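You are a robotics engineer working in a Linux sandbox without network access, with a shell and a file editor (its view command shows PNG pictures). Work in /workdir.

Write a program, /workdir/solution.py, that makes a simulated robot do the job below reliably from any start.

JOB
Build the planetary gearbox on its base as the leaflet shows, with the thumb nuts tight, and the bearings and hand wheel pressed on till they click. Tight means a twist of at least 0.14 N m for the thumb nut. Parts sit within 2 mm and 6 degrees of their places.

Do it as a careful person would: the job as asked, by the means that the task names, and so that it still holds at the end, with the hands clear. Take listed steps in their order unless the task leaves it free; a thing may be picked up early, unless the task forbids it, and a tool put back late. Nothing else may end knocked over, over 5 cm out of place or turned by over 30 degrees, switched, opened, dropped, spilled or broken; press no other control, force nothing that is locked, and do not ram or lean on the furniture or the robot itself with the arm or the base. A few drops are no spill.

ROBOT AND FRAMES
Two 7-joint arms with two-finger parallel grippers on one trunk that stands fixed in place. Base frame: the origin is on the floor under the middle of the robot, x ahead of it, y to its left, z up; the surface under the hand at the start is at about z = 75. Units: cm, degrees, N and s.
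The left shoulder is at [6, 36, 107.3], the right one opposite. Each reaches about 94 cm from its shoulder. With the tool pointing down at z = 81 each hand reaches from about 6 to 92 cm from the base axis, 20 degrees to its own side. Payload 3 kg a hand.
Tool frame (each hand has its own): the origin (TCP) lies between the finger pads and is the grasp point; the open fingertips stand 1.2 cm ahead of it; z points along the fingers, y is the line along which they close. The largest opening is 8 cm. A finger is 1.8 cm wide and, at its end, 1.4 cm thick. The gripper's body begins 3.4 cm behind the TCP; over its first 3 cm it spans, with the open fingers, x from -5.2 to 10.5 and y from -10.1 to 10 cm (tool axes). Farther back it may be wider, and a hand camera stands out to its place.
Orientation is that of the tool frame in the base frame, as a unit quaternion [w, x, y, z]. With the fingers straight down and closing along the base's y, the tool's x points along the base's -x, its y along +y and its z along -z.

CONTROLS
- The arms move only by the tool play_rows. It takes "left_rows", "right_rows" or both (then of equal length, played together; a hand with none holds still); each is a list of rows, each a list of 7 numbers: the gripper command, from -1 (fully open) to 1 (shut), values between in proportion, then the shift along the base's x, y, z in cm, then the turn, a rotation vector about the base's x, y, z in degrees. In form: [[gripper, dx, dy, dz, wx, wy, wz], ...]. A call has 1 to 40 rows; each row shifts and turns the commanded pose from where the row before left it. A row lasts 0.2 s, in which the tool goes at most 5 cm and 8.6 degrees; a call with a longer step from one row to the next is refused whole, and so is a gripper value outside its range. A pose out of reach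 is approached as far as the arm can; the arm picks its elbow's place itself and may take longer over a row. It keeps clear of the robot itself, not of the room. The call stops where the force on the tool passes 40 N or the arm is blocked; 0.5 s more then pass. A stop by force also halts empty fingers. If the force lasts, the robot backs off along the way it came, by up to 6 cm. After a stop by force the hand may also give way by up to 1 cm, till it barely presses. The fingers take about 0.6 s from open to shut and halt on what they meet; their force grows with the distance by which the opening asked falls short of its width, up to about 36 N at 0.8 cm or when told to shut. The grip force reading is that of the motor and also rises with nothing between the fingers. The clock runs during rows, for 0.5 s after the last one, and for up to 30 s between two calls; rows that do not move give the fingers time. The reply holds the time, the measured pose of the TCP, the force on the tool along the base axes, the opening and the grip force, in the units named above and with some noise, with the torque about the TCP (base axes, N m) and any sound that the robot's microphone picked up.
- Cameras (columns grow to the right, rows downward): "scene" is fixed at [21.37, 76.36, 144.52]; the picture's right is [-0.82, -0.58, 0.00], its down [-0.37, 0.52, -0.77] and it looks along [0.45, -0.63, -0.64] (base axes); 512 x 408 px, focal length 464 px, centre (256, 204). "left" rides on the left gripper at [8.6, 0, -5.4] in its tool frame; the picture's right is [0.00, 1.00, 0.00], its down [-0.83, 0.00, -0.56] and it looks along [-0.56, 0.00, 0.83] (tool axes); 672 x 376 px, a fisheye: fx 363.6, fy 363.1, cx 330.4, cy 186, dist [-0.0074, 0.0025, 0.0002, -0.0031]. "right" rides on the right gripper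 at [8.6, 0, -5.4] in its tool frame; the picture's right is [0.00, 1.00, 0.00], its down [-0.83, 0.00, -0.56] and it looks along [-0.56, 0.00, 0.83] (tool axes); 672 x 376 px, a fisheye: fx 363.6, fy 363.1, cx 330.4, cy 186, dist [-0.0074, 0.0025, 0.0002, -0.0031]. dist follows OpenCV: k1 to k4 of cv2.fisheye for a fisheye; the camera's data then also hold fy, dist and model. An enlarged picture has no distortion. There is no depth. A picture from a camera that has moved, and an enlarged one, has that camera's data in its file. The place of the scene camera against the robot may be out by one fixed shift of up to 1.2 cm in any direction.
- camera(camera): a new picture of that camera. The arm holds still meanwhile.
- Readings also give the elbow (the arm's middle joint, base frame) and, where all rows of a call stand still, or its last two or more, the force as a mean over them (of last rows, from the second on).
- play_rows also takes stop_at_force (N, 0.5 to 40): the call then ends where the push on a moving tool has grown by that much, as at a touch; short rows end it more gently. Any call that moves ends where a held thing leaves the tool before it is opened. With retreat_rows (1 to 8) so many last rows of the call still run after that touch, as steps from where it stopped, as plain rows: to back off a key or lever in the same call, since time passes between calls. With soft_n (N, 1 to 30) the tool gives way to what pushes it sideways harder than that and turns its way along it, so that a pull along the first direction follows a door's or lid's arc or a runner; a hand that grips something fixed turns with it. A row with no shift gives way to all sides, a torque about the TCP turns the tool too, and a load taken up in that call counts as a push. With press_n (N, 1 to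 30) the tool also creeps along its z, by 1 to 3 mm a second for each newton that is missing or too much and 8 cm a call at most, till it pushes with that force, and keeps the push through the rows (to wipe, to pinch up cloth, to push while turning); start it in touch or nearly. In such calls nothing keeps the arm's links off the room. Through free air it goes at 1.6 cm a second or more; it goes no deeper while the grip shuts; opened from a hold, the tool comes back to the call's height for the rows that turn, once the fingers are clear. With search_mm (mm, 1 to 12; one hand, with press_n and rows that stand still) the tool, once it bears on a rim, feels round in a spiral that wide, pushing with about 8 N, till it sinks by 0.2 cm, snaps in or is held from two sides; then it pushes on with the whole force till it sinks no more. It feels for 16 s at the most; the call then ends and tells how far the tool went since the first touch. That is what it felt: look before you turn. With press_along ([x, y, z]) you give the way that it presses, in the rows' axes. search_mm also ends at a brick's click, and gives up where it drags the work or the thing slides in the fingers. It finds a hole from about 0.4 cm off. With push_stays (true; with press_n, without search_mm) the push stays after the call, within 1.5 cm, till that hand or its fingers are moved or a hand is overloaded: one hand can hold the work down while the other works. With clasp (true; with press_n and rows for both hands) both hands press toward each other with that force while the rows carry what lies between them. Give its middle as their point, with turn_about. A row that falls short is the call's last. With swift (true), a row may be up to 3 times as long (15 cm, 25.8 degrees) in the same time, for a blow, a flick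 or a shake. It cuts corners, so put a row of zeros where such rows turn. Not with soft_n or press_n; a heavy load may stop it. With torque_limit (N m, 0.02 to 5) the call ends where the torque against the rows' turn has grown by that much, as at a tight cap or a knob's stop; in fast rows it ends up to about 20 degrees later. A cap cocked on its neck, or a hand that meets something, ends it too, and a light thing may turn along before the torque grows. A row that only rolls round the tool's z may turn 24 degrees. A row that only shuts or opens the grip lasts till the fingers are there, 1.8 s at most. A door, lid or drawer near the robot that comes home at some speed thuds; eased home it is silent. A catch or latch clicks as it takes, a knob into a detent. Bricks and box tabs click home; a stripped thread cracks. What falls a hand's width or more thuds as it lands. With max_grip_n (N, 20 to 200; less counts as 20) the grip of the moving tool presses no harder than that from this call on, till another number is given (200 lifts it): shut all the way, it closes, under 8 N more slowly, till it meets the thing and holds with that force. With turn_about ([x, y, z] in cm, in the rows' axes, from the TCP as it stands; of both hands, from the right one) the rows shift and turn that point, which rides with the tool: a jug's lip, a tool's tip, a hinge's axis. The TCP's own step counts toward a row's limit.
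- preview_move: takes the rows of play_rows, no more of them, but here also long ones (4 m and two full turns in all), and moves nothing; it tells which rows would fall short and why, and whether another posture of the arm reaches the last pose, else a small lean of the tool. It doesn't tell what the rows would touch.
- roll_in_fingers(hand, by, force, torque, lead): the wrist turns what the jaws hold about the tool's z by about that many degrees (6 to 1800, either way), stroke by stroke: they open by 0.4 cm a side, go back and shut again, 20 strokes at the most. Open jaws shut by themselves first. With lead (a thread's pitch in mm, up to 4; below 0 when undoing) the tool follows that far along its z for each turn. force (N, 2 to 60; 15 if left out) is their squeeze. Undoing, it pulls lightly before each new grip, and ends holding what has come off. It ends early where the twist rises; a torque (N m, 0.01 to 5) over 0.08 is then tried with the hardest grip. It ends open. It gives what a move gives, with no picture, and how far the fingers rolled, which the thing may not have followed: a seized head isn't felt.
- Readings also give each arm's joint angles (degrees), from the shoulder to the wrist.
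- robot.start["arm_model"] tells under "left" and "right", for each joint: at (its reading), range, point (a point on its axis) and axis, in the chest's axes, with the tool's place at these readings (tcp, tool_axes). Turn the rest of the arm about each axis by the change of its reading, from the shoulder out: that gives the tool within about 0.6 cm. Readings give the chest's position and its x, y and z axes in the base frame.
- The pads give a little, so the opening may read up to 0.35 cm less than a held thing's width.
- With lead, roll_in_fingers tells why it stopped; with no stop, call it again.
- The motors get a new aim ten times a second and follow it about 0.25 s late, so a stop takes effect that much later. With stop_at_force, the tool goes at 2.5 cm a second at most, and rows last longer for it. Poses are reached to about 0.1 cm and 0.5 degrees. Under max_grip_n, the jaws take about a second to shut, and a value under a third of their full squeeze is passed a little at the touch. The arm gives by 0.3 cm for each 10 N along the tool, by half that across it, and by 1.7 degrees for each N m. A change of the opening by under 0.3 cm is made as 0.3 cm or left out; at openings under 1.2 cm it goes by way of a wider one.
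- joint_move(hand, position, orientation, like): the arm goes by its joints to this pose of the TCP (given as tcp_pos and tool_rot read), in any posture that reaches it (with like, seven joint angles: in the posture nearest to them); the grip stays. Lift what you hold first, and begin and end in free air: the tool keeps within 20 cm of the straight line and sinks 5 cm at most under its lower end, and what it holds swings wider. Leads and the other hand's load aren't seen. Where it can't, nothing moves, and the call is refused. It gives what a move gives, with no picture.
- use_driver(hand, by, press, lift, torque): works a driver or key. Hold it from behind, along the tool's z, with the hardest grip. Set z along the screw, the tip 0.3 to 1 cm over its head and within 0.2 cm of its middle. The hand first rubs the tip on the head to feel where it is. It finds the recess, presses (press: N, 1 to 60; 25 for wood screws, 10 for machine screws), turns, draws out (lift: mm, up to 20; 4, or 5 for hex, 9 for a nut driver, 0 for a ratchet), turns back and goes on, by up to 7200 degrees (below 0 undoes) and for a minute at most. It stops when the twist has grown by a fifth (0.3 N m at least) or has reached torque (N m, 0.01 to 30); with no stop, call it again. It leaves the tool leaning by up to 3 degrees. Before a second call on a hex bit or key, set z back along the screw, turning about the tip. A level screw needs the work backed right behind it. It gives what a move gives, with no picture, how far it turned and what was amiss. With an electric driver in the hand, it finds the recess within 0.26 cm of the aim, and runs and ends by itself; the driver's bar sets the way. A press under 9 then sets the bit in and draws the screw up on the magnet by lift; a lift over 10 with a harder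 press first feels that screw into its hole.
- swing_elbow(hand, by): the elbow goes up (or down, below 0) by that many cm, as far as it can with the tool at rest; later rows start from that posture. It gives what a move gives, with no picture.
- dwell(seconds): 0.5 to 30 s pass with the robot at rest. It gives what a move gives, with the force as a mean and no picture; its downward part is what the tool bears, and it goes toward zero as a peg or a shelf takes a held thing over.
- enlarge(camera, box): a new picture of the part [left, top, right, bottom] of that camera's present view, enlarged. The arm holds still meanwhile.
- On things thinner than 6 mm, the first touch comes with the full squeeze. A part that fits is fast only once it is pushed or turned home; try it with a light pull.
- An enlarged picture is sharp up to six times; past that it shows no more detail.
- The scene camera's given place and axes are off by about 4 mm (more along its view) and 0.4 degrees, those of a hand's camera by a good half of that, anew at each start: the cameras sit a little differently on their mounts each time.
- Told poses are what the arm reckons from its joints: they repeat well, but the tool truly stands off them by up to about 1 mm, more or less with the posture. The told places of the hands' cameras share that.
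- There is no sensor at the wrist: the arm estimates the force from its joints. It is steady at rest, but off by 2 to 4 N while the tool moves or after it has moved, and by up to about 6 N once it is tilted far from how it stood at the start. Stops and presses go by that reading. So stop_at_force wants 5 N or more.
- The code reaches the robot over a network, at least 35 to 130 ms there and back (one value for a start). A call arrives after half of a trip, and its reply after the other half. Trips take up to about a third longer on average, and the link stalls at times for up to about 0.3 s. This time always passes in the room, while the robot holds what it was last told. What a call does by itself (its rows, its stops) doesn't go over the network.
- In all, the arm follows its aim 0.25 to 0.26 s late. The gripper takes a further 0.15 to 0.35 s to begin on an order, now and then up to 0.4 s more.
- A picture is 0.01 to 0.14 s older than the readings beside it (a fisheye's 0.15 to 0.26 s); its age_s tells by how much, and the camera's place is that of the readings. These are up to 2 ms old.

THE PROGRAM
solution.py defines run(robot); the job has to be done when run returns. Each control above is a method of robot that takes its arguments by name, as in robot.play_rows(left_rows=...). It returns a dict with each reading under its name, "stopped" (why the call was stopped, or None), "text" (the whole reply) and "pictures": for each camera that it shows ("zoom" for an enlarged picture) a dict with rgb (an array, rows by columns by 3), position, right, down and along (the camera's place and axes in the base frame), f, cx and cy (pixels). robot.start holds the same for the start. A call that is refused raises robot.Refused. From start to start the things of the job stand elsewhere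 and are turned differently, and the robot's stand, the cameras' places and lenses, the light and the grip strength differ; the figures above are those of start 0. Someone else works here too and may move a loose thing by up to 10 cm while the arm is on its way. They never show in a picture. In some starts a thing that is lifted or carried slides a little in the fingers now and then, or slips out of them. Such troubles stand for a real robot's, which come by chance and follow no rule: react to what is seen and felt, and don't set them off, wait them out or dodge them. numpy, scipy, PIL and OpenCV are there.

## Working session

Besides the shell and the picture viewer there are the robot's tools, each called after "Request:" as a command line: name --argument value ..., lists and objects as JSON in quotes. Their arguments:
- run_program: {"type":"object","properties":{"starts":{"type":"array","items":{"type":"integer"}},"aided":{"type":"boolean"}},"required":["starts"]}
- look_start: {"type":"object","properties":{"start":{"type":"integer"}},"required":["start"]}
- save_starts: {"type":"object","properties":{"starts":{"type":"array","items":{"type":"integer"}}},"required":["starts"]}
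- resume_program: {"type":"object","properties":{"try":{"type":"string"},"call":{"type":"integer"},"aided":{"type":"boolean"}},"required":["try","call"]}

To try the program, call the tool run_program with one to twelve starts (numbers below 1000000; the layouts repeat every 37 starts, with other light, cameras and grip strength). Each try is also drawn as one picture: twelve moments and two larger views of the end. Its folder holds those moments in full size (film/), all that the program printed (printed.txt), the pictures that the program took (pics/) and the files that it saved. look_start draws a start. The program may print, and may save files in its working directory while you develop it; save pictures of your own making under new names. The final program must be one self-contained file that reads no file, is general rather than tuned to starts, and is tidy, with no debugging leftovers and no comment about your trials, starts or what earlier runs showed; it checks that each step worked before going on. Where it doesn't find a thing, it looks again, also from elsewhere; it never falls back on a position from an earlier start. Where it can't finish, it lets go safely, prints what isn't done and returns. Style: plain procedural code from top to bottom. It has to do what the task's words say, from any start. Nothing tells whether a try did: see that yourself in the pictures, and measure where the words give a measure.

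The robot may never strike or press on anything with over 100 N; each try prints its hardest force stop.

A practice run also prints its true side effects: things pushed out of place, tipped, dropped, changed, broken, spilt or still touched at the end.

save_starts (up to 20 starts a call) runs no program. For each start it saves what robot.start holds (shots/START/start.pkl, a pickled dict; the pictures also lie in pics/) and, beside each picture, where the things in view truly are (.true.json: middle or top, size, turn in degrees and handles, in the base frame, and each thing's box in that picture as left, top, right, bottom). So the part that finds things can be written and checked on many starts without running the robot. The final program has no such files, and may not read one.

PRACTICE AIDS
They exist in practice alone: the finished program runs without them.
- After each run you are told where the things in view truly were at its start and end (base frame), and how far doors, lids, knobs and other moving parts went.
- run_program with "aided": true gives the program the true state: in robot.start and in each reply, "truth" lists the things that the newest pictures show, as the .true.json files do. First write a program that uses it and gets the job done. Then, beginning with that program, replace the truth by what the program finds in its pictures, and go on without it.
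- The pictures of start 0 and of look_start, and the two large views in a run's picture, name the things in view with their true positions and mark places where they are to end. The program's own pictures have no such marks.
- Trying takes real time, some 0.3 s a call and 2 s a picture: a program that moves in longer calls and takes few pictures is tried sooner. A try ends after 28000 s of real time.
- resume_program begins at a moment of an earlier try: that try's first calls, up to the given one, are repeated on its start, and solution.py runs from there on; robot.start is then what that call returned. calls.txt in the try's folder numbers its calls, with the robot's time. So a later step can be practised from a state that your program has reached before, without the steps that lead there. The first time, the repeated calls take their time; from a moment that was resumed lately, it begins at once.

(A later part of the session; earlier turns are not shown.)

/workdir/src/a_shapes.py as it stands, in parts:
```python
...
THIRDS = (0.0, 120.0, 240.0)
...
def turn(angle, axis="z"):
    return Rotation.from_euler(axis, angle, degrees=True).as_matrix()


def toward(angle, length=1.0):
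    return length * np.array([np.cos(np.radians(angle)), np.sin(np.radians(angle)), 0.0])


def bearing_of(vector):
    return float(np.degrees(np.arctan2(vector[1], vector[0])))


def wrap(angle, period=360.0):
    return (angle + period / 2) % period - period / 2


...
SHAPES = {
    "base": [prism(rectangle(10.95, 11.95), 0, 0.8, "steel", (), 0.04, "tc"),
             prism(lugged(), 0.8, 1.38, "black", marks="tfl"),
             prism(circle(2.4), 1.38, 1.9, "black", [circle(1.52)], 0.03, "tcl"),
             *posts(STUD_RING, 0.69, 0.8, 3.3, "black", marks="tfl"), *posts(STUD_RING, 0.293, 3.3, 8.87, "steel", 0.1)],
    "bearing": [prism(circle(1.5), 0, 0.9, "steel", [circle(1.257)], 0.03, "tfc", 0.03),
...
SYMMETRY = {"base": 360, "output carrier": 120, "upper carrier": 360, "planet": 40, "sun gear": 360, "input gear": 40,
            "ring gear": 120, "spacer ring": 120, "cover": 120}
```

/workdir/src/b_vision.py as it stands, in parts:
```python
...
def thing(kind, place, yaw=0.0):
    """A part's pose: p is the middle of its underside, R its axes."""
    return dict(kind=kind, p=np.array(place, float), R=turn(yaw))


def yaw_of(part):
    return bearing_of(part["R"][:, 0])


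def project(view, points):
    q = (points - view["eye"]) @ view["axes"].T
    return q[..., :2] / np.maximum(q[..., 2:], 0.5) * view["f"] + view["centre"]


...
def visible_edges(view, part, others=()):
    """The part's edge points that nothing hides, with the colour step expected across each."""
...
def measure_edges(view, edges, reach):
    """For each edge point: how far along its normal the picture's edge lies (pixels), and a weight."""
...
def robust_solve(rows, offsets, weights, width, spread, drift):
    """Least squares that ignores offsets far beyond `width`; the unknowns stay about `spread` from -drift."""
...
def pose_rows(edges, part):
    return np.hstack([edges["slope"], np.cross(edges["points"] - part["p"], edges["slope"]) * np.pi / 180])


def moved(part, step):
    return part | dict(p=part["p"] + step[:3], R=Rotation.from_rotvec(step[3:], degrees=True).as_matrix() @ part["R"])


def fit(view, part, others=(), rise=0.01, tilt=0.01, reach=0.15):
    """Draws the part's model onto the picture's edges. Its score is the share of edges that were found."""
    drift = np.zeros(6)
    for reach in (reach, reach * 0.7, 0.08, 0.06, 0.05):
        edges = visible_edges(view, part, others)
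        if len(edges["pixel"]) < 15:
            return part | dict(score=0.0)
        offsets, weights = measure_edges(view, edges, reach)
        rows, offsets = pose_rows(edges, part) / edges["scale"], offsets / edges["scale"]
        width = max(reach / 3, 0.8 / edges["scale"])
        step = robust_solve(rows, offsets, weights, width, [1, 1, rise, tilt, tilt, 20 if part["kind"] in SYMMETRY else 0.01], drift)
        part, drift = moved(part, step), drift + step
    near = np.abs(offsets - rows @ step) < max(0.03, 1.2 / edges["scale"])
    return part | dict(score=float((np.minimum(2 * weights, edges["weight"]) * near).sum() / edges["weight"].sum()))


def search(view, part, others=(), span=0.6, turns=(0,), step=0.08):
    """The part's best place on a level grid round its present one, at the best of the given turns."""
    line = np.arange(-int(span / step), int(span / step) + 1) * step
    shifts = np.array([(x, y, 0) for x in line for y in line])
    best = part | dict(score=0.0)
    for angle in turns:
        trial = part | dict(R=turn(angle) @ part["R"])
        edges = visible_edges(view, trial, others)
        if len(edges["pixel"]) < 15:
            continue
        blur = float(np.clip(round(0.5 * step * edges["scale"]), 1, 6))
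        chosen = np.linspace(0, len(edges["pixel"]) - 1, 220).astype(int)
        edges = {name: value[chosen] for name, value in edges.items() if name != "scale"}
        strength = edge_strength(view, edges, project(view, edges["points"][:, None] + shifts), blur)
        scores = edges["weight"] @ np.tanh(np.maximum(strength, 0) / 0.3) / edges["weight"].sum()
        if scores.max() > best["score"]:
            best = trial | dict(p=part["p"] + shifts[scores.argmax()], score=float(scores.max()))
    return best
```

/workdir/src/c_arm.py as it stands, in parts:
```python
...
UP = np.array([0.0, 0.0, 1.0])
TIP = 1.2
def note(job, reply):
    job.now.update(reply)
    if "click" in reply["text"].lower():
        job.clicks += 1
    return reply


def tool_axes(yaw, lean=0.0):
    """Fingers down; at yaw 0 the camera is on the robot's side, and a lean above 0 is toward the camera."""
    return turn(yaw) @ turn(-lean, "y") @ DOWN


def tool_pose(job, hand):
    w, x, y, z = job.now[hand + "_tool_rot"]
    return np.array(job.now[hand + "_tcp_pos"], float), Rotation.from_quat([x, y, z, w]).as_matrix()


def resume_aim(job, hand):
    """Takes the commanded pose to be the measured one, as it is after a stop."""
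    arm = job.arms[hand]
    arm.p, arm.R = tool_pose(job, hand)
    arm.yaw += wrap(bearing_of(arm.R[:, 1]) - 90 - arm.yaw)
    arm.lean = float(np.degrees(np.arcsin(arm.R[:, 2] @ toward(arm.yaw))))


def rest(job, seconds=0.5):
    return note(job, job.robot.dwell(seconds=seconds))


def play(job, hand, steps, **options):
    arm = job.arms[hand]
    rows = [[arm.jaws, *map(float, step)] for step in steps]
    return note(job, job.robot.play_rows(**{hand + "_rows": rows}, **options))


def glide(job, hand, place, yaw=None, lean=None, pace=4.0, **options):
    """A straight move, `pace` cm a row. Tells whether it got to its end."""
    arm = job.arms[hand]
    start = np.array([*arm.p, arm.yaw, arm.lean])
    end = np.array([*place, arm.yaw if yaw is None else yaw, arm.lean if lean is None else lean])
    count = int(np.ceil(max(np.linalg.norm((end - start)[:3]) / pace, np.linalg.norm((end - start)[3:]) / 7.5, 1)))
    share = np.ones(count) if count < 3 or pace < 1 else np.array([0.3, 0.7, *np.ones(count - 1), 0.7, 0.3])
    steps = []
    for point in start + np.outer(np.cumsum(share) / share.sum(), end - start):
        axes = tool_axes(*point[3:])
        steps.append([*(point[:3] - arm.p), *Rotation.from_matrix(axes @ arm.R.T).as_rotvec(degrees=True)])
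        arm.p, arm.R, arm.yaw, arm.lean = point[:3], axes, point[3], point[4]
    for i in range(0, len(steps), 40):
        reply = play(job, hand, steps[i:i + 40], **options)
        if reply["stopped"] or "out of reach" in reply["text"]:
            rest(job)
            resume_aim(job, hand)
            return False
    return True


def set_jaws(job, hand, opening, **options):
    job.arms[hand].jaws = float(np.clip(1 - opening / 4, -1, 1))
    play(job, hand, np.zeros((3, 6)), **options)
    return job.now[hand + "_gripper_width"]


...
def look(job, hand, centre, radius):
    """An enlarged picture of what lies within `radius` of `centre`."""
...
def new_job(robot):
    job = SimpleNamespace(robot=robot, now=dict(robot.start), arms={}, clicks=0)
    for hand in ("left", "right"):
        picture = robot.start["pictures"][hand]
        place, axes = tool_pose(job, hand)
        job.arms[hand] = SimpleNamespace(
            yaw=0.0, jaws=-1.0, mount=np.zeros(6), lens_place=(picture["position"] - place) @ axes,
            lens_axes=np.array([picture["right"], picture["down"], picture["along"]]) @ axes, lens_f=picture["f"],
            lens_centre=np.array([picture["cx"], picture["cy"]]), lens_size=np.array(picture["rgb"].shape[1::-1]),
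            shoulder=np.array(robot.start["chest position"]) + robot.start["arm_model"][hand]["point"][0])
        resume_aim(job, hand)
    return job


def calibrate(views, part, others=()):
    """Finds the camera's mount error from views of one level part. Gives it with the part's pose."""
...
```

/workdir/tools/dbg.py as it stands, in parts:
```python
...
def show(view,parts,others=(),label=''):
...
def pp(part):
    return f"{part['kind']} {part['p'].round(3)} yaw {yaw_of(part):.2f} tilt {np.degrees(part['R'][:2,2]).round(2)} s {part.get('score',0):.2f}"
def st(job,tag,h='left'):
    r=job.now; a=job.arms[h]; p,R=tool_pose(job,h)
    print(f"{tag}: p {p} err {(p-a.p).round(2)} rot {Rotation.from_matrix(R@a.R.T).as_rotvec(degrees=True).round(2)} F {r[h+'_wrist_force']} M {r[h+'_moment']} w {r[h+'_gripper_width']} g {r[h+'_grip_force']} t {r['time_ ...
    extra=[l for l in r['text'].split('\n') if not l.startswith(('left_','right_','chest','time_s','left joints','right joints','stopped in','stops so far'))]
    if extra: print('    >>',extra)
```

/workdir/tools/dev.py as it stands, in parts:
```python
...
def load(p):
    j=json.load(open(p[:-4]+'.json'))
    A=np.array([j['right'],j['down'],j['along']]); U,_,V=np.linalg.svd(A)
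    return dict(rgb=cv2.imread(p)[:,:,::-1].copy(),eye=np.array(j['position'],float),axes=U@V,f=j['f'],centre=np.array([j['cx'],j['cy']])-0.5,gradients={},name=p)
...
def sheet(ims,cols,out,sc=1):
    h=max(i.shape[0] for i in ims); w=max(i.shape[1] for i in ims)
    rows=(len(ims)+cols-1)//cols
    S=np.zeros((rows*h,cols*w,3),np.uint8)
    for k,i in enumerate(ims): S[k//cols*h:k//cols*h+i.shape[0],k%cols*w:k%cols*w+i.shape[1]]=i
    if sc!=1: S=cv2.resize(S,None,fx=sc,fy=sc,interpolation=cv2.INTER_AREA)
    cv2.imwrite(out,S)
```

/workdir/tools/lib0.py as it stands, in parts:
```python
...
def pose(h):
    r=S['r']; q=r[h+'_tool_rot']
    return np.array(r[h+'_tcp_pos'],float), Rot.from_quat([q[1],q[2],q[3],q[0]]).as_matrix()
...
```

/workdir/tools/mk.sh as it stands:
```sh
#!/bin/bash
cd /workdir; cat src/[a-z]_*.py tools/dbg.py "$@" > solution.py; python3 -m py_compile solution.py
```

View /workdir/tmp/s.png

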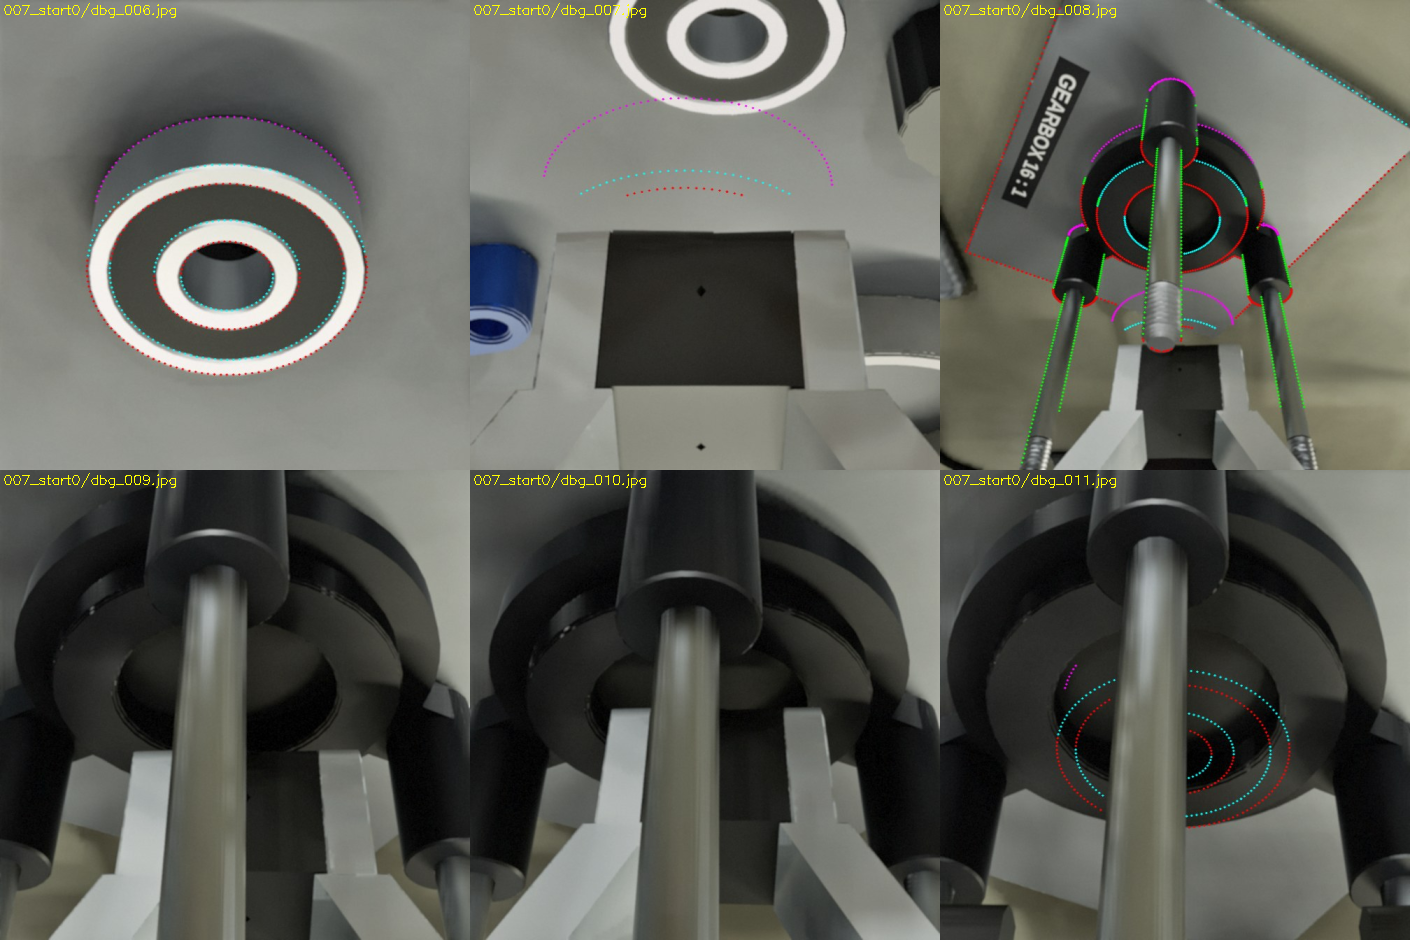

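View /workdir/runs/007_start0/film.png

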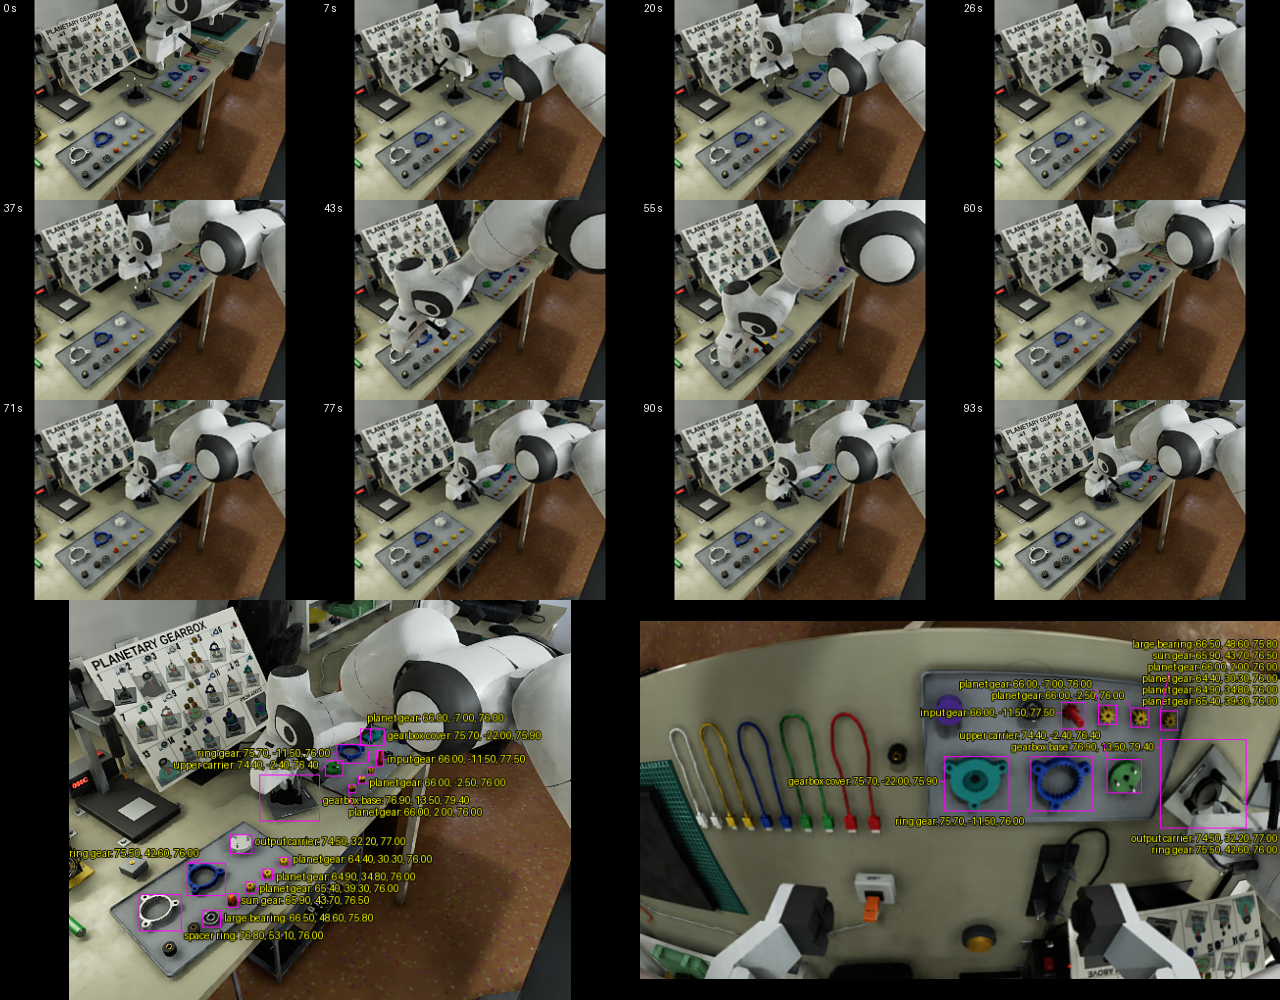

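```bash
cd /workdir; ls runs/007_start0/pics; cat runs/007_start0/pics/*034*.json 2>/dev/null | head -40; cat > tools/fg.py <<'E'
exec(open('/workdir/tools/dev.py').read())
import glob
fs=sorted(glob.glob('runs/007_start0/pics/*zoom*.png'))
def box(c,s,rot=0):
    R=turn(rot,'x'); P=np.array([[i,j,k] for i in(-1,1) for j in(-1,1) for k in(-1,1)])*np.array(s)/2
    return P@R.T+c
B=[box([0,1.85,1.1],[2.2,1.5,2.0]),box([0,1.59,2.835],[1.75,0.7,2.35],30),box([0,.758,4.525],[1.75,1.52,1.85])]
ims=[]
for f,p,yaw,lean,w in [(fs[6],[65.96,48.25,81.05],10.2,5,0),(fs[7],[76.73,13.73,83.11],-0.7,5,0)]:
    v=load(f); eye=v['eye']; m=np.array([0.108,-0.234,-0.174,-0.086,-0.019,0.006])
    v['eye']=eye+m[:3]@v['axes']
    R=turn(yaw)@turn(-lean,'y')@np.diag([-1.,1,-1])
    im=v['rgb'][:,:,::-1].copy()
    for s in(1,-1):
        for b in B:
            q=(b+[0,w/2,1.2-5.45])*[1,s,1]
            px=project(v,q@R.T+p)
            for i in range(8):
                for j in (1,2,4):
                    if not i&j: cv2.line(im,tuple(px[i].astype(int)),tuple(px[i|j].astype(int)),(0,0,255),1)
    ims.append(im)
sheet(ims,2,'tmp/s.png')
E
python3 tools/fg.py
```

```text
000_left.json
000_left.png
000_right.json
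000_right.png
000_scene.json
000_scene.png
003_zoom.json
003_zoom.png
007_zoom.json
007_zoom.png
011_zoom.json
011_zoom.png
015_zoom.json
015_zoom.png
028_zoom.json
028_zoom.png
034_zoom.json
034_zoom.png
043_zoom.json
043_zoom.png
049_zoom.json
049_zoom.png
053_zoom.json
053_zoom.png
061_zoom.json
061_zoom.png
066_zoom.json
066_zoom.png
076_zoom.json
076_zoom.png
{"position": [57.59, 46.67, 86.68], "right": [-0.1767, 0.9843, 0.0003], "down": [0.7631, 0.1367, 0.6316], "along": [0.6216, 0.1118, -0.7753], "f": 1850.1, "cx": 340.8, "cy": 322.2, "age_s": 0.251}
```

View /workdir/tmp/s.png

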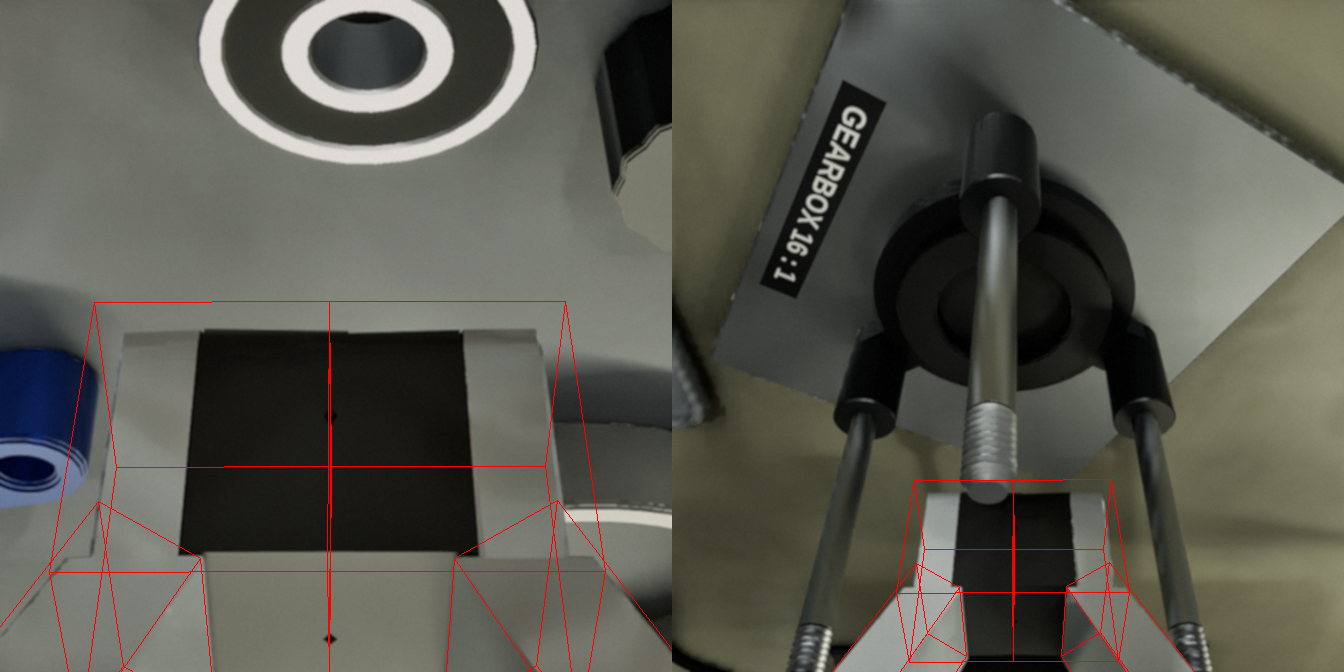

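```bash
cd /workdir; python3 - <<'E'
import re
s=open('src/b_vision.py').read()
a=s.index('def fit('); b=s.index('def search(')
s=s[:a]+'''def fit(views, part, others=(), slide=1.0, rise=0.01, tilt=0.01, reach=0.15):
    """Draws the part's model onto the pictures' edges. Its score is the share of edges that were found."""
    drift = np.zeros(6)
    spread = [slide, slide, rise, tilt, tilt, 20 if part["kind"] in SYMMETRY else 0.01]
    for reach in (reach, reach * 0.7, 0.08, 0.06, 0.05):
        table = []
        for view in views:
            edges = visible_edges(view, part, others)
            if len(edges["pixel"]) >= 15:
                offsets, weights = measure_edges(view, edges, reach)
                lengths = np.column_stack([pose_rows(edges, part), offsets, np.ones_like(offsets)]) / edges["scale"]
                table.append(np.column_stack([lengths, weights, edges["weight"]]))
        if not table:
            return part | dict(score=0.0)
        table = np.vstack(table)
        rows, (offsets, pixel, weights, trust) = table[:, :6], table[:, 6:].T
        step = robust_solve(rows, offsets, weights, np.maximum(reach / 3, 0.8 * pixel), spread, drift)
        part, drift = moved(part, step), drift + step
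    near = np.abs(offsets - rows @ step) < np.maximum(0.03, 1.2 * pixel)
    return part | dict(score=float((np.minimum(2 * weights, trust) * near).sum() / trust.sum()))


'''+s[b:]
open('src/b_vision.py','w').write(s)
s=open('src/c_arm.py').read()
s=s.replace('''def rest(job, seconds=0.5):
    return note(job, job.robot.dwell(seconds=seconds))
''','''def rest(job, hand):
    note(job, job.robot.dwell(seconds=0.5))
    resume_aim(job, hand)
''').replace('''            rest(job)
            resume_aim(job, hand)
''','''            rest(job, hand)
''').replace('''yaw=0.0, jaws=-1.0,''','''yaw=0.0, jaws=-1.0, held=None,''')
open('src/c_arm.py','w').write(s)
E
cat > src/d_plan.py <<'E'


# Boxes in the tool frame: from x, to x, from y, to y, and how far above the fingertips each begins.
FINGER_BOXES = np.array([[-0.9, 0.9, 0.0, 1.45, 0.0], [-0.9, 0.9, 0.3, 2.05, 1.7], [-0.9, 0.9, 0.8, 2.6, 2.5],
                         [-1.1, 1.1, 1.0, 2.65, 3.3]])
BODY_BOXES = np.array([[-1.97, 1.97, -10.1, 10.1, 4.6], [-5.2, 0, -2.5, 2.5, 5.7], [7.0, 10.5, -3.0, 3.0, 4.6],
                       [0, 10.5, -3.0, 3.0, 7.0]])
# Per part: the width gripped, the period of like grips, the grips' turns, the farthest offset along the pads,
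# and the heights of the fingertips over the part's underside, the best first.
GRIPS = {"bearing": (3.0, 10, (0,), 0.45, (0.4,)),
         "output carrier": (4.5, 120, range(0, 120, 5), 0.45, (0.95,)),
         "upper carrier": (4.5, 90, range(0, 90, 5), 0.45, (0.2, 0.4)),
         "planet": (1.86, 40, (10, 30), 0.3, (0.3, 0.55)),
         "sun gear": (0.89, 90, (0,), 0.3, (1.45,)),
         "input gear": (0.96, 40, (0, 10, 20, 30), 0.0, (2.4,)),
         "ring gear": (5.96, 120, (0, 60), 0.6, (0.3,)),
         "spacer ring": (5.96, 120, (0, 60), 0.6, (0.25,)),
         "cover": (5.96, 120, (0, 60), 0.6, (0.2,)),
         "thumb nut": (2.12, 10, (0,), 0.0, (0.5,)),
         "hand wheel": (2.96, 10, (0,), 0.3, (0.8,))}
YAW_RANGE = {"left": (-195, 105), "right": (-105, 195)}


def surface_points(kind):
    points = []
    grid = np.mgrid[-6:6.1:0.6, -6:6.1:0.6].reshape(2, -1).T
    for solid in SHAPES[kind]:
        rim = np.vstack([loop[::2] for loop in solid["points"]])
        inside = [point for point in grid
                  if sum(cv2.pointPolygonTest(loop.astype(np.float32), point, False) > 0 for loop in solid["loops"]) == 1]
        points.append(np.pad(np.vstack([rim, *inside]), ((0, 0), (0, 1)), constant_values=solid["top"]))
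        for level in np.arange(solid["top"] - 0.7, solid["foot"] + 0.7, -0.7):
            points.append(np.pad(rim, ((0, 0), (0, 1)), constant_values=level))
    return np.vstack(points)


SURFACES = {kind: surface_points(kind) for kind in SHAPES}


def obstacles(parts, near):
    """Surface points of the parts that a hand with its fingertips about at `near` might touch."""
    points = np.vstack([np.zeros((0, 3))] + [SURFACES[part["kind"]] @ part["R"].T + part["p"] for part in parts])
    distance = np.linalg.norm((points - near)[:, :2], axis=1)
    return points[(distance < 13) & (points[:, 2] > near[2] + np.where(distance < 7.5, -0.8, 0.5))]


def clearance(points, tip, axes, shut, opened):
    """The least gap between the points and a hand that comes down to `tip` and moves its fingers there."""
    if not len(points):
        return 9.0
    x, y, z = ((points - tip) @ axes).T
    y = np.abs(y)
    boxes = np.vstack([FINGER_BOXES + [0, 0, shut / 2, opened / 2, 0], BODY_BOXES]).T[:, :, None]
    return float(np.max([boxes[0] - x, x - boxes[1], boxes[2] - y, y - boxes[3], boxes[4] + z], 0).min())


def spare_reach(job, hand, tip, axes):
    """How much farther from the shoulder the wrist could be."""
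    flange = tip - (20.7 + TIP) * axes[:, 2] - job.arms[hand].shoulder
    axial = flange @ axes[:, 2]
    return 71.9 - float(np.hypot(axial, np.sqrt(flange @ flange - axial ** 2) - 8.8))


def outward_yaw(job, hand, place):
    """The yaw that turns the camera to the arm's shoulder."""
    return bearing_of(place - job.arms[hand].shoulder)


def fingertips(part, grip, yaw):
    return part["p"] + grip.height * UP - toward(yaw, grip.offset)


def best_approach(job, hand, part, grip, points, gap):
    """Of the yaws that give this grip on the part: the best one, with its merit and its clearance."""
    width, period = GRIPS[part["kind"]][:2]
    own = SURFACES[part["kind"]] @ part["R"].T + part["p"]
    outward = outward_yaw(job, hand, part["p"])
    low, high = np.add(YAW_RANGE[hand], outward)
    best = (-np.inf, -np.inf, None)
    yaws = np.arange(low + (yaw_of(part) + grip.turn - low) % period, high, period)
    for yaw in sorted(yaws, key=lambda y: abs(y - outward)):
        cost = 0.15 * ((yaw - outward) / 90) ** 2
        tip, axes = fingertips(part, grip, yaw), tool_axes(yaw, grip.lean)
        if 0.45 - cost > best[0] and spare_reach(job, hand, tip, axes) > 0.8:
            jutting = own[np.abs((own - tip) @ axes[:, 1]) > width / 2 + 0.05]
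            room = min(clearance(points, tip, axes, width, width + gap), 0.1 + clearance(jutting, tip, axes, width, width + gap))
            best = max(best, (min(room, 0.45) - cost - 3 * max(0.15 - room, 0), room, yaw))
    return best


def plan_grip(job, hand, part, goal, leans=(0, 4, -4, 8, -8)):
    """A grip that has room both where the part lies and where it goes, or None."""
    _, _, turns, farthest, heights = GRIPS[part["kind"]]
    around = [other for other in (job.base, *job.stack, *job.loose) if other is not part]
    grips = [SimpleNamespace(turn=angle, offset=offset, height=height, lean=lean,
                             cost=0.25 * offset ** 2 + 0.015 * abs(lean) + 0.6 * (height - heights[0]))
             for angle in turns for offset in np.arange(-farthest, farthest + 0.01, 0.15) for height in heights for lean in leans]
    here, there = [obstacles(around, end["p"] + heights[0] * UP) for end in (part, goal)]
    best, best_merit = None, -np.inf
    for grip in sorted(grips, key=lambda g: g.cost):
        if 0.9 - grip.cost <= best_merit + 0.03:
            break
        put_merit, put_room, grip.put_yaw = best_approach(job, hand, goal, grip, there, 0.45)
        if put_room > 0.03 and put_merit + 0.45 - grip.cost > best_merit:
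            take_merit, take_room, grip.take_yaw = best_approach(job, hand, part, grip, here, 0.9)
            if take_room > 0.03 and put_merit + take_merit - grip.cost > best_merit:
                best, best_merit = grip, put_merit + take_merit - grip.cost
                grip.rooms = (take_room, put_room)
    return best
E
cat > tools/tp.py <<'E'
import time
for f in ['a_shapes','b_vision','c_arm','d_plan']: exec(open(f'/workdir/src/{f}.py').read())
job=SimpleNamespace(arms={'left':SimpleNamespace(shoulder=np.array([6,36,107.3]))})
job.base=base=thing('base',[76.9,13.5,75],59.1); job.stack=[]
job.loose=[thing('bearing',[66.4,48.2,75.4]),thing('thumb nut',[66.95,52.7,75.4]),thing('thumb nut',[67.5,57.1,75.4]),thing('sun gear',[65.9,43.7,75.4],-7),
 *[thing('planet',[x,y,75.4],-7) for x,y in[(64.3,30.3),(64.8,34.8),(65.3,39.2)]],thing('output carrier',[74.4,32.2,75.5],83),thing('ring gear',[74.86,42.7,75.4],83.4),thing('spacer ring',[76.05,53.1,75.4],83.4)]
def goal(kind,h,yaw=0,r=0,a=0): return thing(kind,base['p']+toward(yaw_of(base)+a,r)+UP*h,yaw_of(base)+yaw)
G=[goal('bearing',1.4),goal('output carrier',1.5,5),*[goal('planet',3.3,-10,1.62,5+a) for a in THIRDS],goal('ring gear',3.3),goal('sun gear',3.3,180),goal('upper carrier',4.6),goal('spacer ring',4.5),
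 *[goal('planet',5.62,0,1.62,a) for a in THIRDS],goal('ring gear',5.62),goal('input gear',5.62),goal('cover',6.82),goal('bearing',7.4),*[goal('thumb nut',7.85,0,3.6,a) for a in THIRDS],goal('hand wheel',8.6)]
for g in G:
    c=[p for p in job.loose if p['kind']==g['kind']]
    p=c[0] if c else thing(g['kind'],[66,30,75.4],17)
    t=time.time(); gr=plan_grip(job,'left',p,g); print(g['kind'],None if gr is None else {k:np.round(v,2).tolist() for k,v in vars(gr).items()},round(time.time()-t,2))
    job.loose=[q for q in job.loose if q is not p]; job.stack.append(g)
E
python3 tools/tp.py
```

```text
bearing None 0.51
output carrier {'turn': 55, 'offset': 0.45, 'height': 0.95, 'lean': 4, 'cost': 0.11, 'put_yaw': -0.9, 'take_yaw': 18.0, 'rooms': [9.0, 0.33]} 1.23
planet {'turn': 10, 'offset': 0.3, 'height': 0.3, 'lean': 4, 'cost': 0.08, 'put_yaw': 59.1, 'take_yaw': 3.0, 'rooms': [0.69, 0.23]} 0.35
planet {'turn': 30, 'offset': -0.15, 'height': 0.3, 'lean': -4, 'cost': 0.07, 'put_yaw': -0.9, 'take_yaw': -17.0, 'rooms': [0.62, 0.19]} 0.33
planet {'turn': 10, 'offset': 0.15, 'height': 0.3, 'lean': 4, 'cost': 0.07, 'put_yaw': -60.9, 'take_yaw': 3.0, 'rooms': [0.53, 0.19]} 0.27
ring gear {'turn': 60, 'offset': 0.6, 'height': 0.3, 'lean': 4, 'cost': 0.15, 'put_yaw': -0.9, 'take_yaw': 23.4, 'rooms': [0.9, 0.37]} 0.11
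sun gear {'turn': 0, 'offset': 0.0, 'height': 1.45, 'lean': 0, 'cost': 0.0, 'put_yaw': 59.1, 'take_yaw': -7.0, 'rooms': [0.28, 0.24]} 0.05
upper carrier {'turn': 30, 'offset': 0.15, 'height': 0.4, 'lean': 0, 'cost': 0.13, 'put_yaw': -0.9, 'take_yaw': -43.0, 'rooms': [9.0, 0.49]} 0.71
spacer ring {'turn': 60, 'offset': 0.3, 'height': 0.25, 'lean': 0, 'cost': 0.02, 'put_yaw': -0.9, 'take_yaw': 23.4, 'rooms': [0.54, 0.25]} 0.12
planet {'turn': 10, 'offset': -0.15, 'height': 0.3, 'lean': 0, 'cost': 0.01, 'put_yaw': 29.1, 'take_yaw': -13.0, 'rooms': [9.0, 0.3]} 0.16
planet {'turn': 10, 'offset': 0.0, 'height': 0.3, 'lean': 0, 'cost': 0.0, 'put_yaw': -10.9, 'take_yaw': -13.0, 'rooms': [9.0, 0.3]} 0.1
planet {'turn': 10, 'offset': 0.0, 'height': 0.3, 'lean': 0, 'cost': 0.0, 'put_yaw': -50.9, 'take_yaw': -13.0, 'rooms': [9.0, 0.3]} 0.12
ring gear {'turn': 60, 'offset': 0.3, 'height': 0.3, 'lean': 0, 'cost': 0.02, 'put_yaw': -0.9, 'take_yaw': -43.0, 'rooms': [0.54, 0.3]} 0.11
input gear {'turn': 0, 'offset': -0.0, 'height': 2.4, 'lean': 0, 'cost': 0.0, 'put_yaw': -20.9, 'take_yaw': -23.0, 'rooms': [1.3, 0.85]} 0.0
cover {'turn': 60, 'offset': 0.3, 'height': 0.2, 'lean': 0, 'cost': 0.02, 'put_yaw': -0.9, 'take_yaw': -43.0, 'rooms': [0.54, 0.2]} 0.11
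bearing None 0.33
thumb nut {'turn': 0, 'offset': -0.0, 'height': 0.5, 'lean': 0, 'cost': 0.0, 'put_yaw': 29.1, 'take_yaw': 30.0, 'rooms': [0.71, 0.51]} 0.01
thumb nut {'turn': 0, 'offset': -0.0, 'height': 0.5, 'lean': 0, 'cost': 0.0, 'put_yaw': -20.9, 'take_yaw': 20.0, 'rooms': [9.0, 0.51]} 0.01
thumb nut {'turn': 0, 'offset': -0.0, 'height': 0.5, 'lean': 0, 'cost': 0.0, 'put_yaw': -30.9, 'take_yaw': -3.0, 'rooms': [9.0, 0.51]} 0.01
hand wheel {'turn': 0, 'offset': 0.0, 'height': 0.8, 'lean': 0, 'cost': 0.0, 'put_yaw': -20.9, 'take_yaw': -3.0, 'rooms': [9.0, 0.15]} 0.18
```

```bash
cd /workdir; cat > src/e_handle.py <<'E'


CRUISE = 87.5


def held_part(job, hand):
    """Where the thing in this hand is now."""
    place, axes = tool_pose(job, hand)
    held = job.arms[hand].held
    return held | dict(p=place + axes @ held["p"], R=axes @ held["R"])


def take_hold(job, hand, part):
    place, axes = tool_pose(job, hand)
    job.arms[hand].held = part | dict(p=(part["p"] - place) @ axes, R=axes.T @ part["R"])


def travel(job, hand, place, yaw, lean=0.0, height=CRUISE):
    """Goes up to `height`, across, and to the place."""
    arm = job.arms[hand]
    if arm.p[2] < height - 0.5:
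        glide(job, hand, [*arm.p[:2], height], pace=2.5)
    glide(job, hand, [*place[:2], max(height, place[2])], yaw, lean)
    if place[2] < height - 0.1:
        glide(job, hand, place, pace=2.0)
    rest(job, hand)


def neighbours(job, part):
    return [other for other in (job.base, *job.stack, *job.loose)
            if other is not part and np.linalg.norm(other["p"] - part["p"]) < 14]


def match(view, part, others, span):
    """Looks for the part within `span` of where it is thought to be, at any turn."""
    period = {"sun gear": 40, "upper carrier": 120}.get(part["kind"], SYMMETRY.get(part["kind"], 1))
    found = search(view, part, others, span, np.arange(0, period, 5 if period == 40 else 6), max(0.08, span / 10))
    return fit([view], found, others)


def measure_part(job, hand, part, yaw, lean):
    """Measures a lying part from two sides; the hand ends over it at the given yaw and lean."""
    outward = outward_yaw(job, hand, part["p"])
    others, views = neighbours(job, part), []
    for turned in (yaw - 75 * np.sign(yaw - outward + 0.1), yaw):
        travel(job, hand, [*part["p"][:2], 86.5], turned, lean, 86.5)
        views.append(look(job, hand, part["p"] + UP * SURFACES[part["kind"]][:, 2].max() / 2,
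                          np.abs(SURFACES[part["kind"]]).max() + 0.6))
    part.update(fit(views, search(views[1], part, others, 0.6, (-10, -5, 0, 5, 10) if part["kind"] in SYMMETRY else (0,)), others, rise=0.1))
    print("measured", pp(part)); show(views[0], [part], others); show(views[1], [part], others)


def pick_up(job, hand, part, grip):
    arm = job.arms[hand]
    width = GRIPS[part["kind"]][0]
    yaw = grip.take_yaw + (wrap(yaw_of(part) + grip.turn - grip.take_yaw, GRIPS[part["kind"]][1]) if part["kind"] in SYMMETRY else 0)
    place = fingertips(part, grip, yaw) - TIP * tool_axes(yaw, grip.lean)[:, 2]
    set_jaws(job, hand, width + 0.9)
    glide(job, hand, place + 1.8 * UP, yaw, grip.lean, pace=2.0)
    rest(job, hand)
    glide(job, hand, place, yaw, grip.lean, pace=0.3, stop_at_force=8)
    st(job, "down", hand)
    set_jaws(job, hand, 0); st(job, "shut", hand)
    shift = (tool_pose(job, hand)[0] + TIP * arm.R[:, 2] - part["p"]) @ arm.R[:, 1]
    take_hold(job, hand, part | dict(p=part["p"] + shift * arm.R[:, 1]))
    job.loose = [other for other in job.loose if other is not part]
    glide(job, hand, place + 3 * UP, pace=1.0)
    rest(job, hand)
    held = held_part(job, hand)
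    view = look(job, hand, held["p"] + UP * SURFACES[part["kind"]][:, 2].max() / 2, np.abs(SURFACES[part["kind"]]).max() + 0.3)
    seen = fit([view], held, neighbours(job, held), rise=0.01, tilt=0.3)
    print("held", pp(held), "\n    ", pp(seen), "\n    ", pp(fit([view], held, rise=0.3, tilt=3))); show(view, [seen])
    take_hold(job, hand, seen)


def on_base(job, kind, height, yaw=0.0, radius=0.0, angle=0.0):
    """A pose on the base, with its angles counted from the first stud."""
    first = yaw_of(job.base)
    return thing(kind, job.base["p"] + toward(first + angle, radius) + height * UP, first + yaw)


def shift_base(job, base):
    """The base, and with it all that is built on it, has been seen in a new pose."""
    change = base["R"] @ job.base["R"].T
    for part in job.stack:
        part.update(p=base["p"] + change @ (part["p"] - job.base["p"]), R=change @ part["R"])
    job.base.update(base)


def look_at_base(job, hand):
    held = [held_part(job, hand)] if job.arms[hand].held else []
    view = look(job, hand, job.base["p"] + 4.0 * UP, 6.5)
    old = dict(job.base)
    shift_base(job, fit([view], job.base, job.stack + held, rise=0.1, reach=0.3))
    print("base", pp(job.base), (job.base["p"] - old["p"]).round(3)); show(view, [job.base, *job.stack[-4:], *held], job.stack[:-4])
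    return view


def tool_place_for(job, hand, goal, yaw, lean):
    """The place and yaw of the tool that bring the held thing to the goal, at about the given yaw."""
    held = job.arms[hand].held
    if held["kind"] in SYMMETRY:
        yaw += wrap(yaw_of(goal) - bearing_of(tool_axes(yaw, lean) @ held["R"][:, 0]), min(SYMMETRY[held["kind"]], GRIPS[held["kind"]][1]))
    return goal["p"] - tool_axes(yaw, lean) @ held["p"], yaw
E
cat > tools/h0.py <<'E'


import pickle,base64
class Counter:
    def __init__(s,robot,n=0): s._r=robot; s.n=n; s.start=robot.start; s.Refused=robot.Refused
    def __getattr__(s,name):
        f=getattr(s._r,name)
        def g(**k):
            s.n+=1
            return f(**k)
        return g
def checkpoint(job,name):
    d={k:v for k,v in vars(job).items() if k not in('robot','now')}
    open(f'cp_{name}.txt','w').write(base64.b64encode(pickle.dumps((job.robot.n,d))).decode())
    print('=== checkpoint',name,'call',job.robot.n)
def restore(robot,text):
    n,d=pickle.loads(base64.b64decode(text))
    return SimpleNamespace(robot=Counter(robot,n),now=dict(robot.start),**d)
def first(job,kind,near=None):
    c=[p for p in job.loose if p['kind']==kind]
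    return min(c,key=lambda p:np.linalg.norm(p['p']-job.arms['left'].shoulder))
def setup0(robot):
    job=new_job(robot); job.robot=Counter(robot); h='left'; arm=job.arms[h]
    job.stack=[]
    job.loose=[thing('bearing',[66.4,48.2,75.4]),thing('thumb nut',[66.95,52.7,75.4]),thing('thumb nut',[67.5,57.1,75.4]),thing('sun gear',[65.9,43.7,75.4],-7),
      *[thing('planet',[x,y,75.4],-7) for x,y in[(64.3,30.3),(64.8,34.8),(65.3,39.2)]],thing('output carrier',[74.4,32.2,75.5],83),thing('ring gear',[74.86,42.7,75.4],83.4),thing('spacer ring',[76.05,53.1,75.4],83.4),
      *[thing('planet',[66,y,75.4],0) for y in (2,-2.5,-7)],thing('input gear',[66,-11.5,75.4]),thing('upper carrier',[74.4,-2.4,75.4],253),thing('ring gear',[75,-11.5,75.4],90),thing('cover',[75,-22,75.4],90),thing('bearing',[66,-16,75.4]),thing('hand wheel',[66,-25,75.4]),thing('thumb nut',[71,-30,75])]
    base=thing('base',[81.6,14,75],70)
    views=[]
    for yaw,z,back in ((-17,93,3),(-95,88,0),(60,88,0)):
        glide(job,h,base['p']*[1,1,0]-toward(yaw,back)+UP*z,yaw); rest(job,h)
        views.append(look(job,h,base['p']+UP*3.5,7.5))
    arm.mount,base,sh=calibrate(views,base); print(arm.mount.round(3),pp(base),sh.round(3))
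    a=190.2; stud=base['p']+toward(a,3.6)
    set_jaws(job,h,3); glide(job,h,stud+UP*11.5,10.2); glide(job,h,stud+UP*6.5,pace=1.5); set_jaws(job,h,0)
    glide(job,h,arm.p+[-5,0,0],pace=0.8); st(job,'pulled'); set_jaws(job,h,3); glide(job,h,arm.p+UP*6)
    base['p']+=[-5,0,0]
    glide(job,h,base['p']+UP*13,-17); rest(job,h); v=look(job,h,base['p']+UP*3.5,7.5)
    job.base=fit([v],search(v,base,span=1.0,turns=np.arange(-16,17,4)),rise=0.2); print(pp(job.base))
    return job
def fetch(job,h,kind,goal):
    part=first(job,kind); grip=plan_grip(job,h,part,goal); print(kind,{k:np.round(v,2).tolist() for k,v in vars(grip).items()})
    measure_part(job,h,part,grip.take_yaw,grip.lean); pick_up(job,h,part,grip)
    return grip
def hover(job,h,goal,grip,rise):
    place,yaw=tool_place_for(job,h,goal,grip.put_yaw,grip.lean)
    travel(job,h,place+rise*UP,yaw,grip.lean,88.5)
E
cat > tools/e5.py <<'E'
def run(robot):
    job=setup0(robot); h='left'; arm=job.arms[h]
    checkpoint(job,'base')
    G=lambda z=1.7:on_base(job,'bearing',z)
    grip=fetch(job,h,'bearing',G())
    hover(job,h,G(),grip,3.5); look_at_base(job,h)
    place,yaw=tool_place_for(job,h,G(2.2),grip.put_yaw,grip.lean)
    glide(job,h,place,yaw,grip.lean,pace=0.8); st(job,'near'); rest(job,h); print(pp(held_part(job,h)),G()['p'])
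    v=look(job,h,G()['p'],3); show(v,[job.base,held_part(job,h)])
    for z in (1.9,1.8,1.7,1.6,1.5):
        place,yaw=tool_place_for(job,h,G(z),grip.put_yaw,grip.lean)
        ok=glide(job,h,place,yaw,grip.lean,pace=0.05,stop_at_force=8); st(job,f'in {z}'); print(pp(held_part(job,h)))
        if not ok: break
    v=look(job,h,G()['p'],3); show(v,[job.base,held_part(job,h)])
    b=held_part(job,h); arm.held=None
    set_jaws(job,h,3.5); glide(job,h,arm.p+UP*3,pace=1); rest(job,h)
    v=look(job,h,G()['p'],3); b=fit([v],b,[job.base],slide=0.02,rise=0.3,tilt=3,reach=0.3); print(pp(b)); show(v,[b],[job.base])
    job.stack.append(b); checkpoint(job,'bearing_in')
    set_jaws(job,h,0)
    tip=b['p']+UP*0.9-toward(yaw,0.65)
    glide(job,h,tip+UP*(TIP+0.3),yaw,0,pace=0.8)
    for f in (6,12,18,24,30):
        play(job,h,np.zeros((6,6)),press_n=f); st(job,f'press {f}')
    glide(job,h,arm.p+UP*4,pace=1); rest(job,h); st(job,'up')
    v=look(job,h,G()['p'],3); b=fit([v],G(1.4),[job.base],slide=0.02,rise=0.3,tilt=3,reach=0.3); print(pp(b)); show(v,[b],[job.base])
    job.stack[-1]=b; checkpoint(job,'bearing')
E
tools/mk.sh tools/h0.py tools/e5.py
```

```text
(no output)
```

Request:
run_program --starts '[0]'

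```text
start 0: the program crashed; ended at 32 s after 19 calls; force stops 0; side effects: none; picture: runs/008_start0/film.png
truly, at the start (base frame, cm): gearbox base middle [81.6, 14.0, 79.4], turned -20.0 degrees; output carrier middle [74.4, 32.2, 76.9], turned -97.0 degrees; upper carrier middle [74.4, -2.4, 76.4], turned 73.0 degrees; planet gear middle [65.3, 39.2, 76.0], turned -97.0 degrees; planet gear middle [64.8, 34.8, 76.0], turned -80.0 degrees; planet gear middle [64.3, 30.3, 76.0], turned -63.0 degrees; ring gear middle [75.4, 42.6, 76.0], turned -97.0 degrees; planet gear middle [66.0, 2.0, 76.0], turned -90.0 degrees; planet gear middle [66.0, -2.5, 76.0], turned -73.0 degrees; planet gear middle [66.0, -7.0, 76.0], turned -56.0 degrees; ring gear middle [75.7, -11.5, 76.0], turned -90.0 degrees; sun gear middle [65.8, 43.7, 76.5], turned -97.0 degrees; input gear middle [66.0, -11.5, 77.5], turned -90.0 degrees; spacer ring middle [76.6, 53.1, 76.0], turned -97.0 degrees; gearbox cover middle [75.7, -22.0, 75.9], turned -90.0 degrees; large bearing middle [66.4, 48.2, 75.8], turned -97.0 degrees
truly, at the end (base frame, cm): gearbox base middle [76.8, 13.5, 79.4], turned -29.0 degrees; output carrier middle [74.4, 32.2, 76.9], turned -97.0 degrees; upper carrier middle [74.4, -2.4, 76.4], turned 73.0 degrees; planet gear middle [65.3, 39.2, 76.0], turned -97.0 degrees; planet gear middle [64.8, 34.8, 76.0], turned -80.0 degrees; planet gear middle [64.3, 30.3, 76.0], turned -63.0 degrees; ring gear middle [75.4, 42.6, 76.0], turned -97.0 degrees; planet gear middle [66.0, 2.0, 76.0], turned -90.0 degrees; planet gear middle [66.0, -2.5, 76.0], turned -73.0 degrees; planet gear middle [66.0, -7.0, 76.0], turned -56.0 degrees;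 ring gear middle [75.7, -11.5, 76.0], turned -90.0 degrees; sun gear middle [65.8, 43.7, 76.5], turned -97.0 degrees; input gear middle [66.0, -11.5, 77.5], turned -90.0 degrees; spacer ring middle [76.6, 53.1, 76.0], turned -97.0 degrees; gearbox cover middle [75.7, -22.0, 75.9], turned -90.0 degrees; large bearing middle [66.4, 48.2, 75.8], turned -97.0 degrees
[ 0.137 -0.228 -0.169 -0.061 -0.098  0.039] base [81.667 14.022 74.999] yaw 70.13 tilt [-0.  0.] s 0.00 [[ 0.003  0.005  0.003]
 [-0.004 -0.002  0.005]
 [ 0.001 -0.003 -0.008]]
pulled: p [73.17 13.4  81.4 ] err [ 0.05  0.02 -0.1 ] rot [ 0.03 -0.14  0.01] F [2.8, 0.1, 0.2] M [0.01, -0.09, 0.07] w 0.58 g 36.4 t 26.4 None
base [76.926 13.53  74.992] yaw 61.09 tilt [-0.  0.] s 0.79
=== checkpoint base call 19
Traceback (most recent call last):
  File "solution.py", line 717, in run
    grip=fetch(job,h,'bearing',G())
  File "solution.py", line 707, in fetch
    part=first(job,kind); grip=plan_grip(job,h,part,goal); print(kind,{k:np.round(v,2).tolist() for k,v in vars(grip).items()})
                                                                                                           ~~~~^^^^^^
TypeError: vars() argument must have __dict__ attribute
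```

```bash
cd /workdir; cat > tools/tp2.py <<'E'
exec(open('tools/tp.py').read().split("G=[goal")[0])
g=goal('bearing',1.7); p=job.loose[0]
around=[o for o in (job.base,*job.loose) if o is not p]
here,there=[obstacles(around,e['p']+0.4*UP) for e in (p,g)]
for lean in (0,4,8):
  for off in (0,0.15,0.3,0.45):
    gr=SimpleNamespace(turn=0,offset=off,height=0.4,lean=lean)
    print(lean,off,best_approach(job,'left',g,gr,there,0.45),best_approach(job,'left',p,gr,here,0.9))
E
python3 tools/tp2.py
```

```text
0 0 (np.float64(-2.2926470129064143), -0.4593695516737102, np.float64(-0.9000000000000057)) (np.float64(0.44360665298118906), 0.7600442387145653, np.float64(30.0))
0 0.15 (np.float64(-1.6926470129064102), -0.30936955167370916, np.float64(-0.9000000000000057)) (np.float64(0.44360665298118906), 0.6854222268662759, np.float64(30.0))
0 0.3 (np.float64(-1.092647012906406), -0.15936955167370814, np.float64(-0.9000000000000057)) (np.float64(0.44360665298118906), 0.5354222268662755, np.float64(30.0))
0 0.45 (np.float64(-0.4926470129064018), -0.009369551673707122, np.float64(-0.9000000000000057)) (np.float64(0.43487307706735495), 0.9800685068141534, np.float64(40.0))
4 0 (np.float64(-0.8089972362750142), -0.08845710751586022, np.float64(-0.9000000000000057)) (np.float64(0.44360665298118906), 0.7705066933862611, np.float64(30.0))
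4 0.15 (np.float64(-0.5125842230512301), -0.014353854209914196, np.float64(-0.9000000000000057)) (np.float64(0.44360665298118906), 0.6208720858472837, np.float64(30.0))
4 0.3 (np.float64(-0.47073033880475523), -0.0038903831482954843, np.float64(-0.9000000000000057)) (np.float64(0.44360665298118906), 0.47123747830830964, np.float64(30.0))
4 0.45 (np.float64(-0.4288764545582804), 0.006573087913323228, np.float64(-0.9000000000000057)) (np.float64(0.43487307706735495), 0.9148006222660786, np.float64(40.0))
8 0 (np.float64(-1.4368105928776336), -0.24541044666651501, np.float64(-0.9000000000000057)) (np.float64(0.44360665298118906), 0.6974526192148104, np.float64(30.0))
8 0.15 (np.float64(-1.3187426446480144), -0.21697741805290693, np.float64(-10.900000000000006)) (np.float64(0.44360665298118906), 0.548912408903571, np.float64(30.0))
8 0.3 (np.float64(-1.2352387840719805), -0.19610145290889847, np.float64(-10.900000000000006)) (np.float64(0.43487307706735495), 0.9892314218206771, np.float64(40.0))
8 0.45 (np.float64(-1.1517349234959395), -0.17522548776488822, np.float64(-10.900000000000006)) (np.float64(0.43487307706735495), 0.8406912115094437, np.float64(40.0))
```

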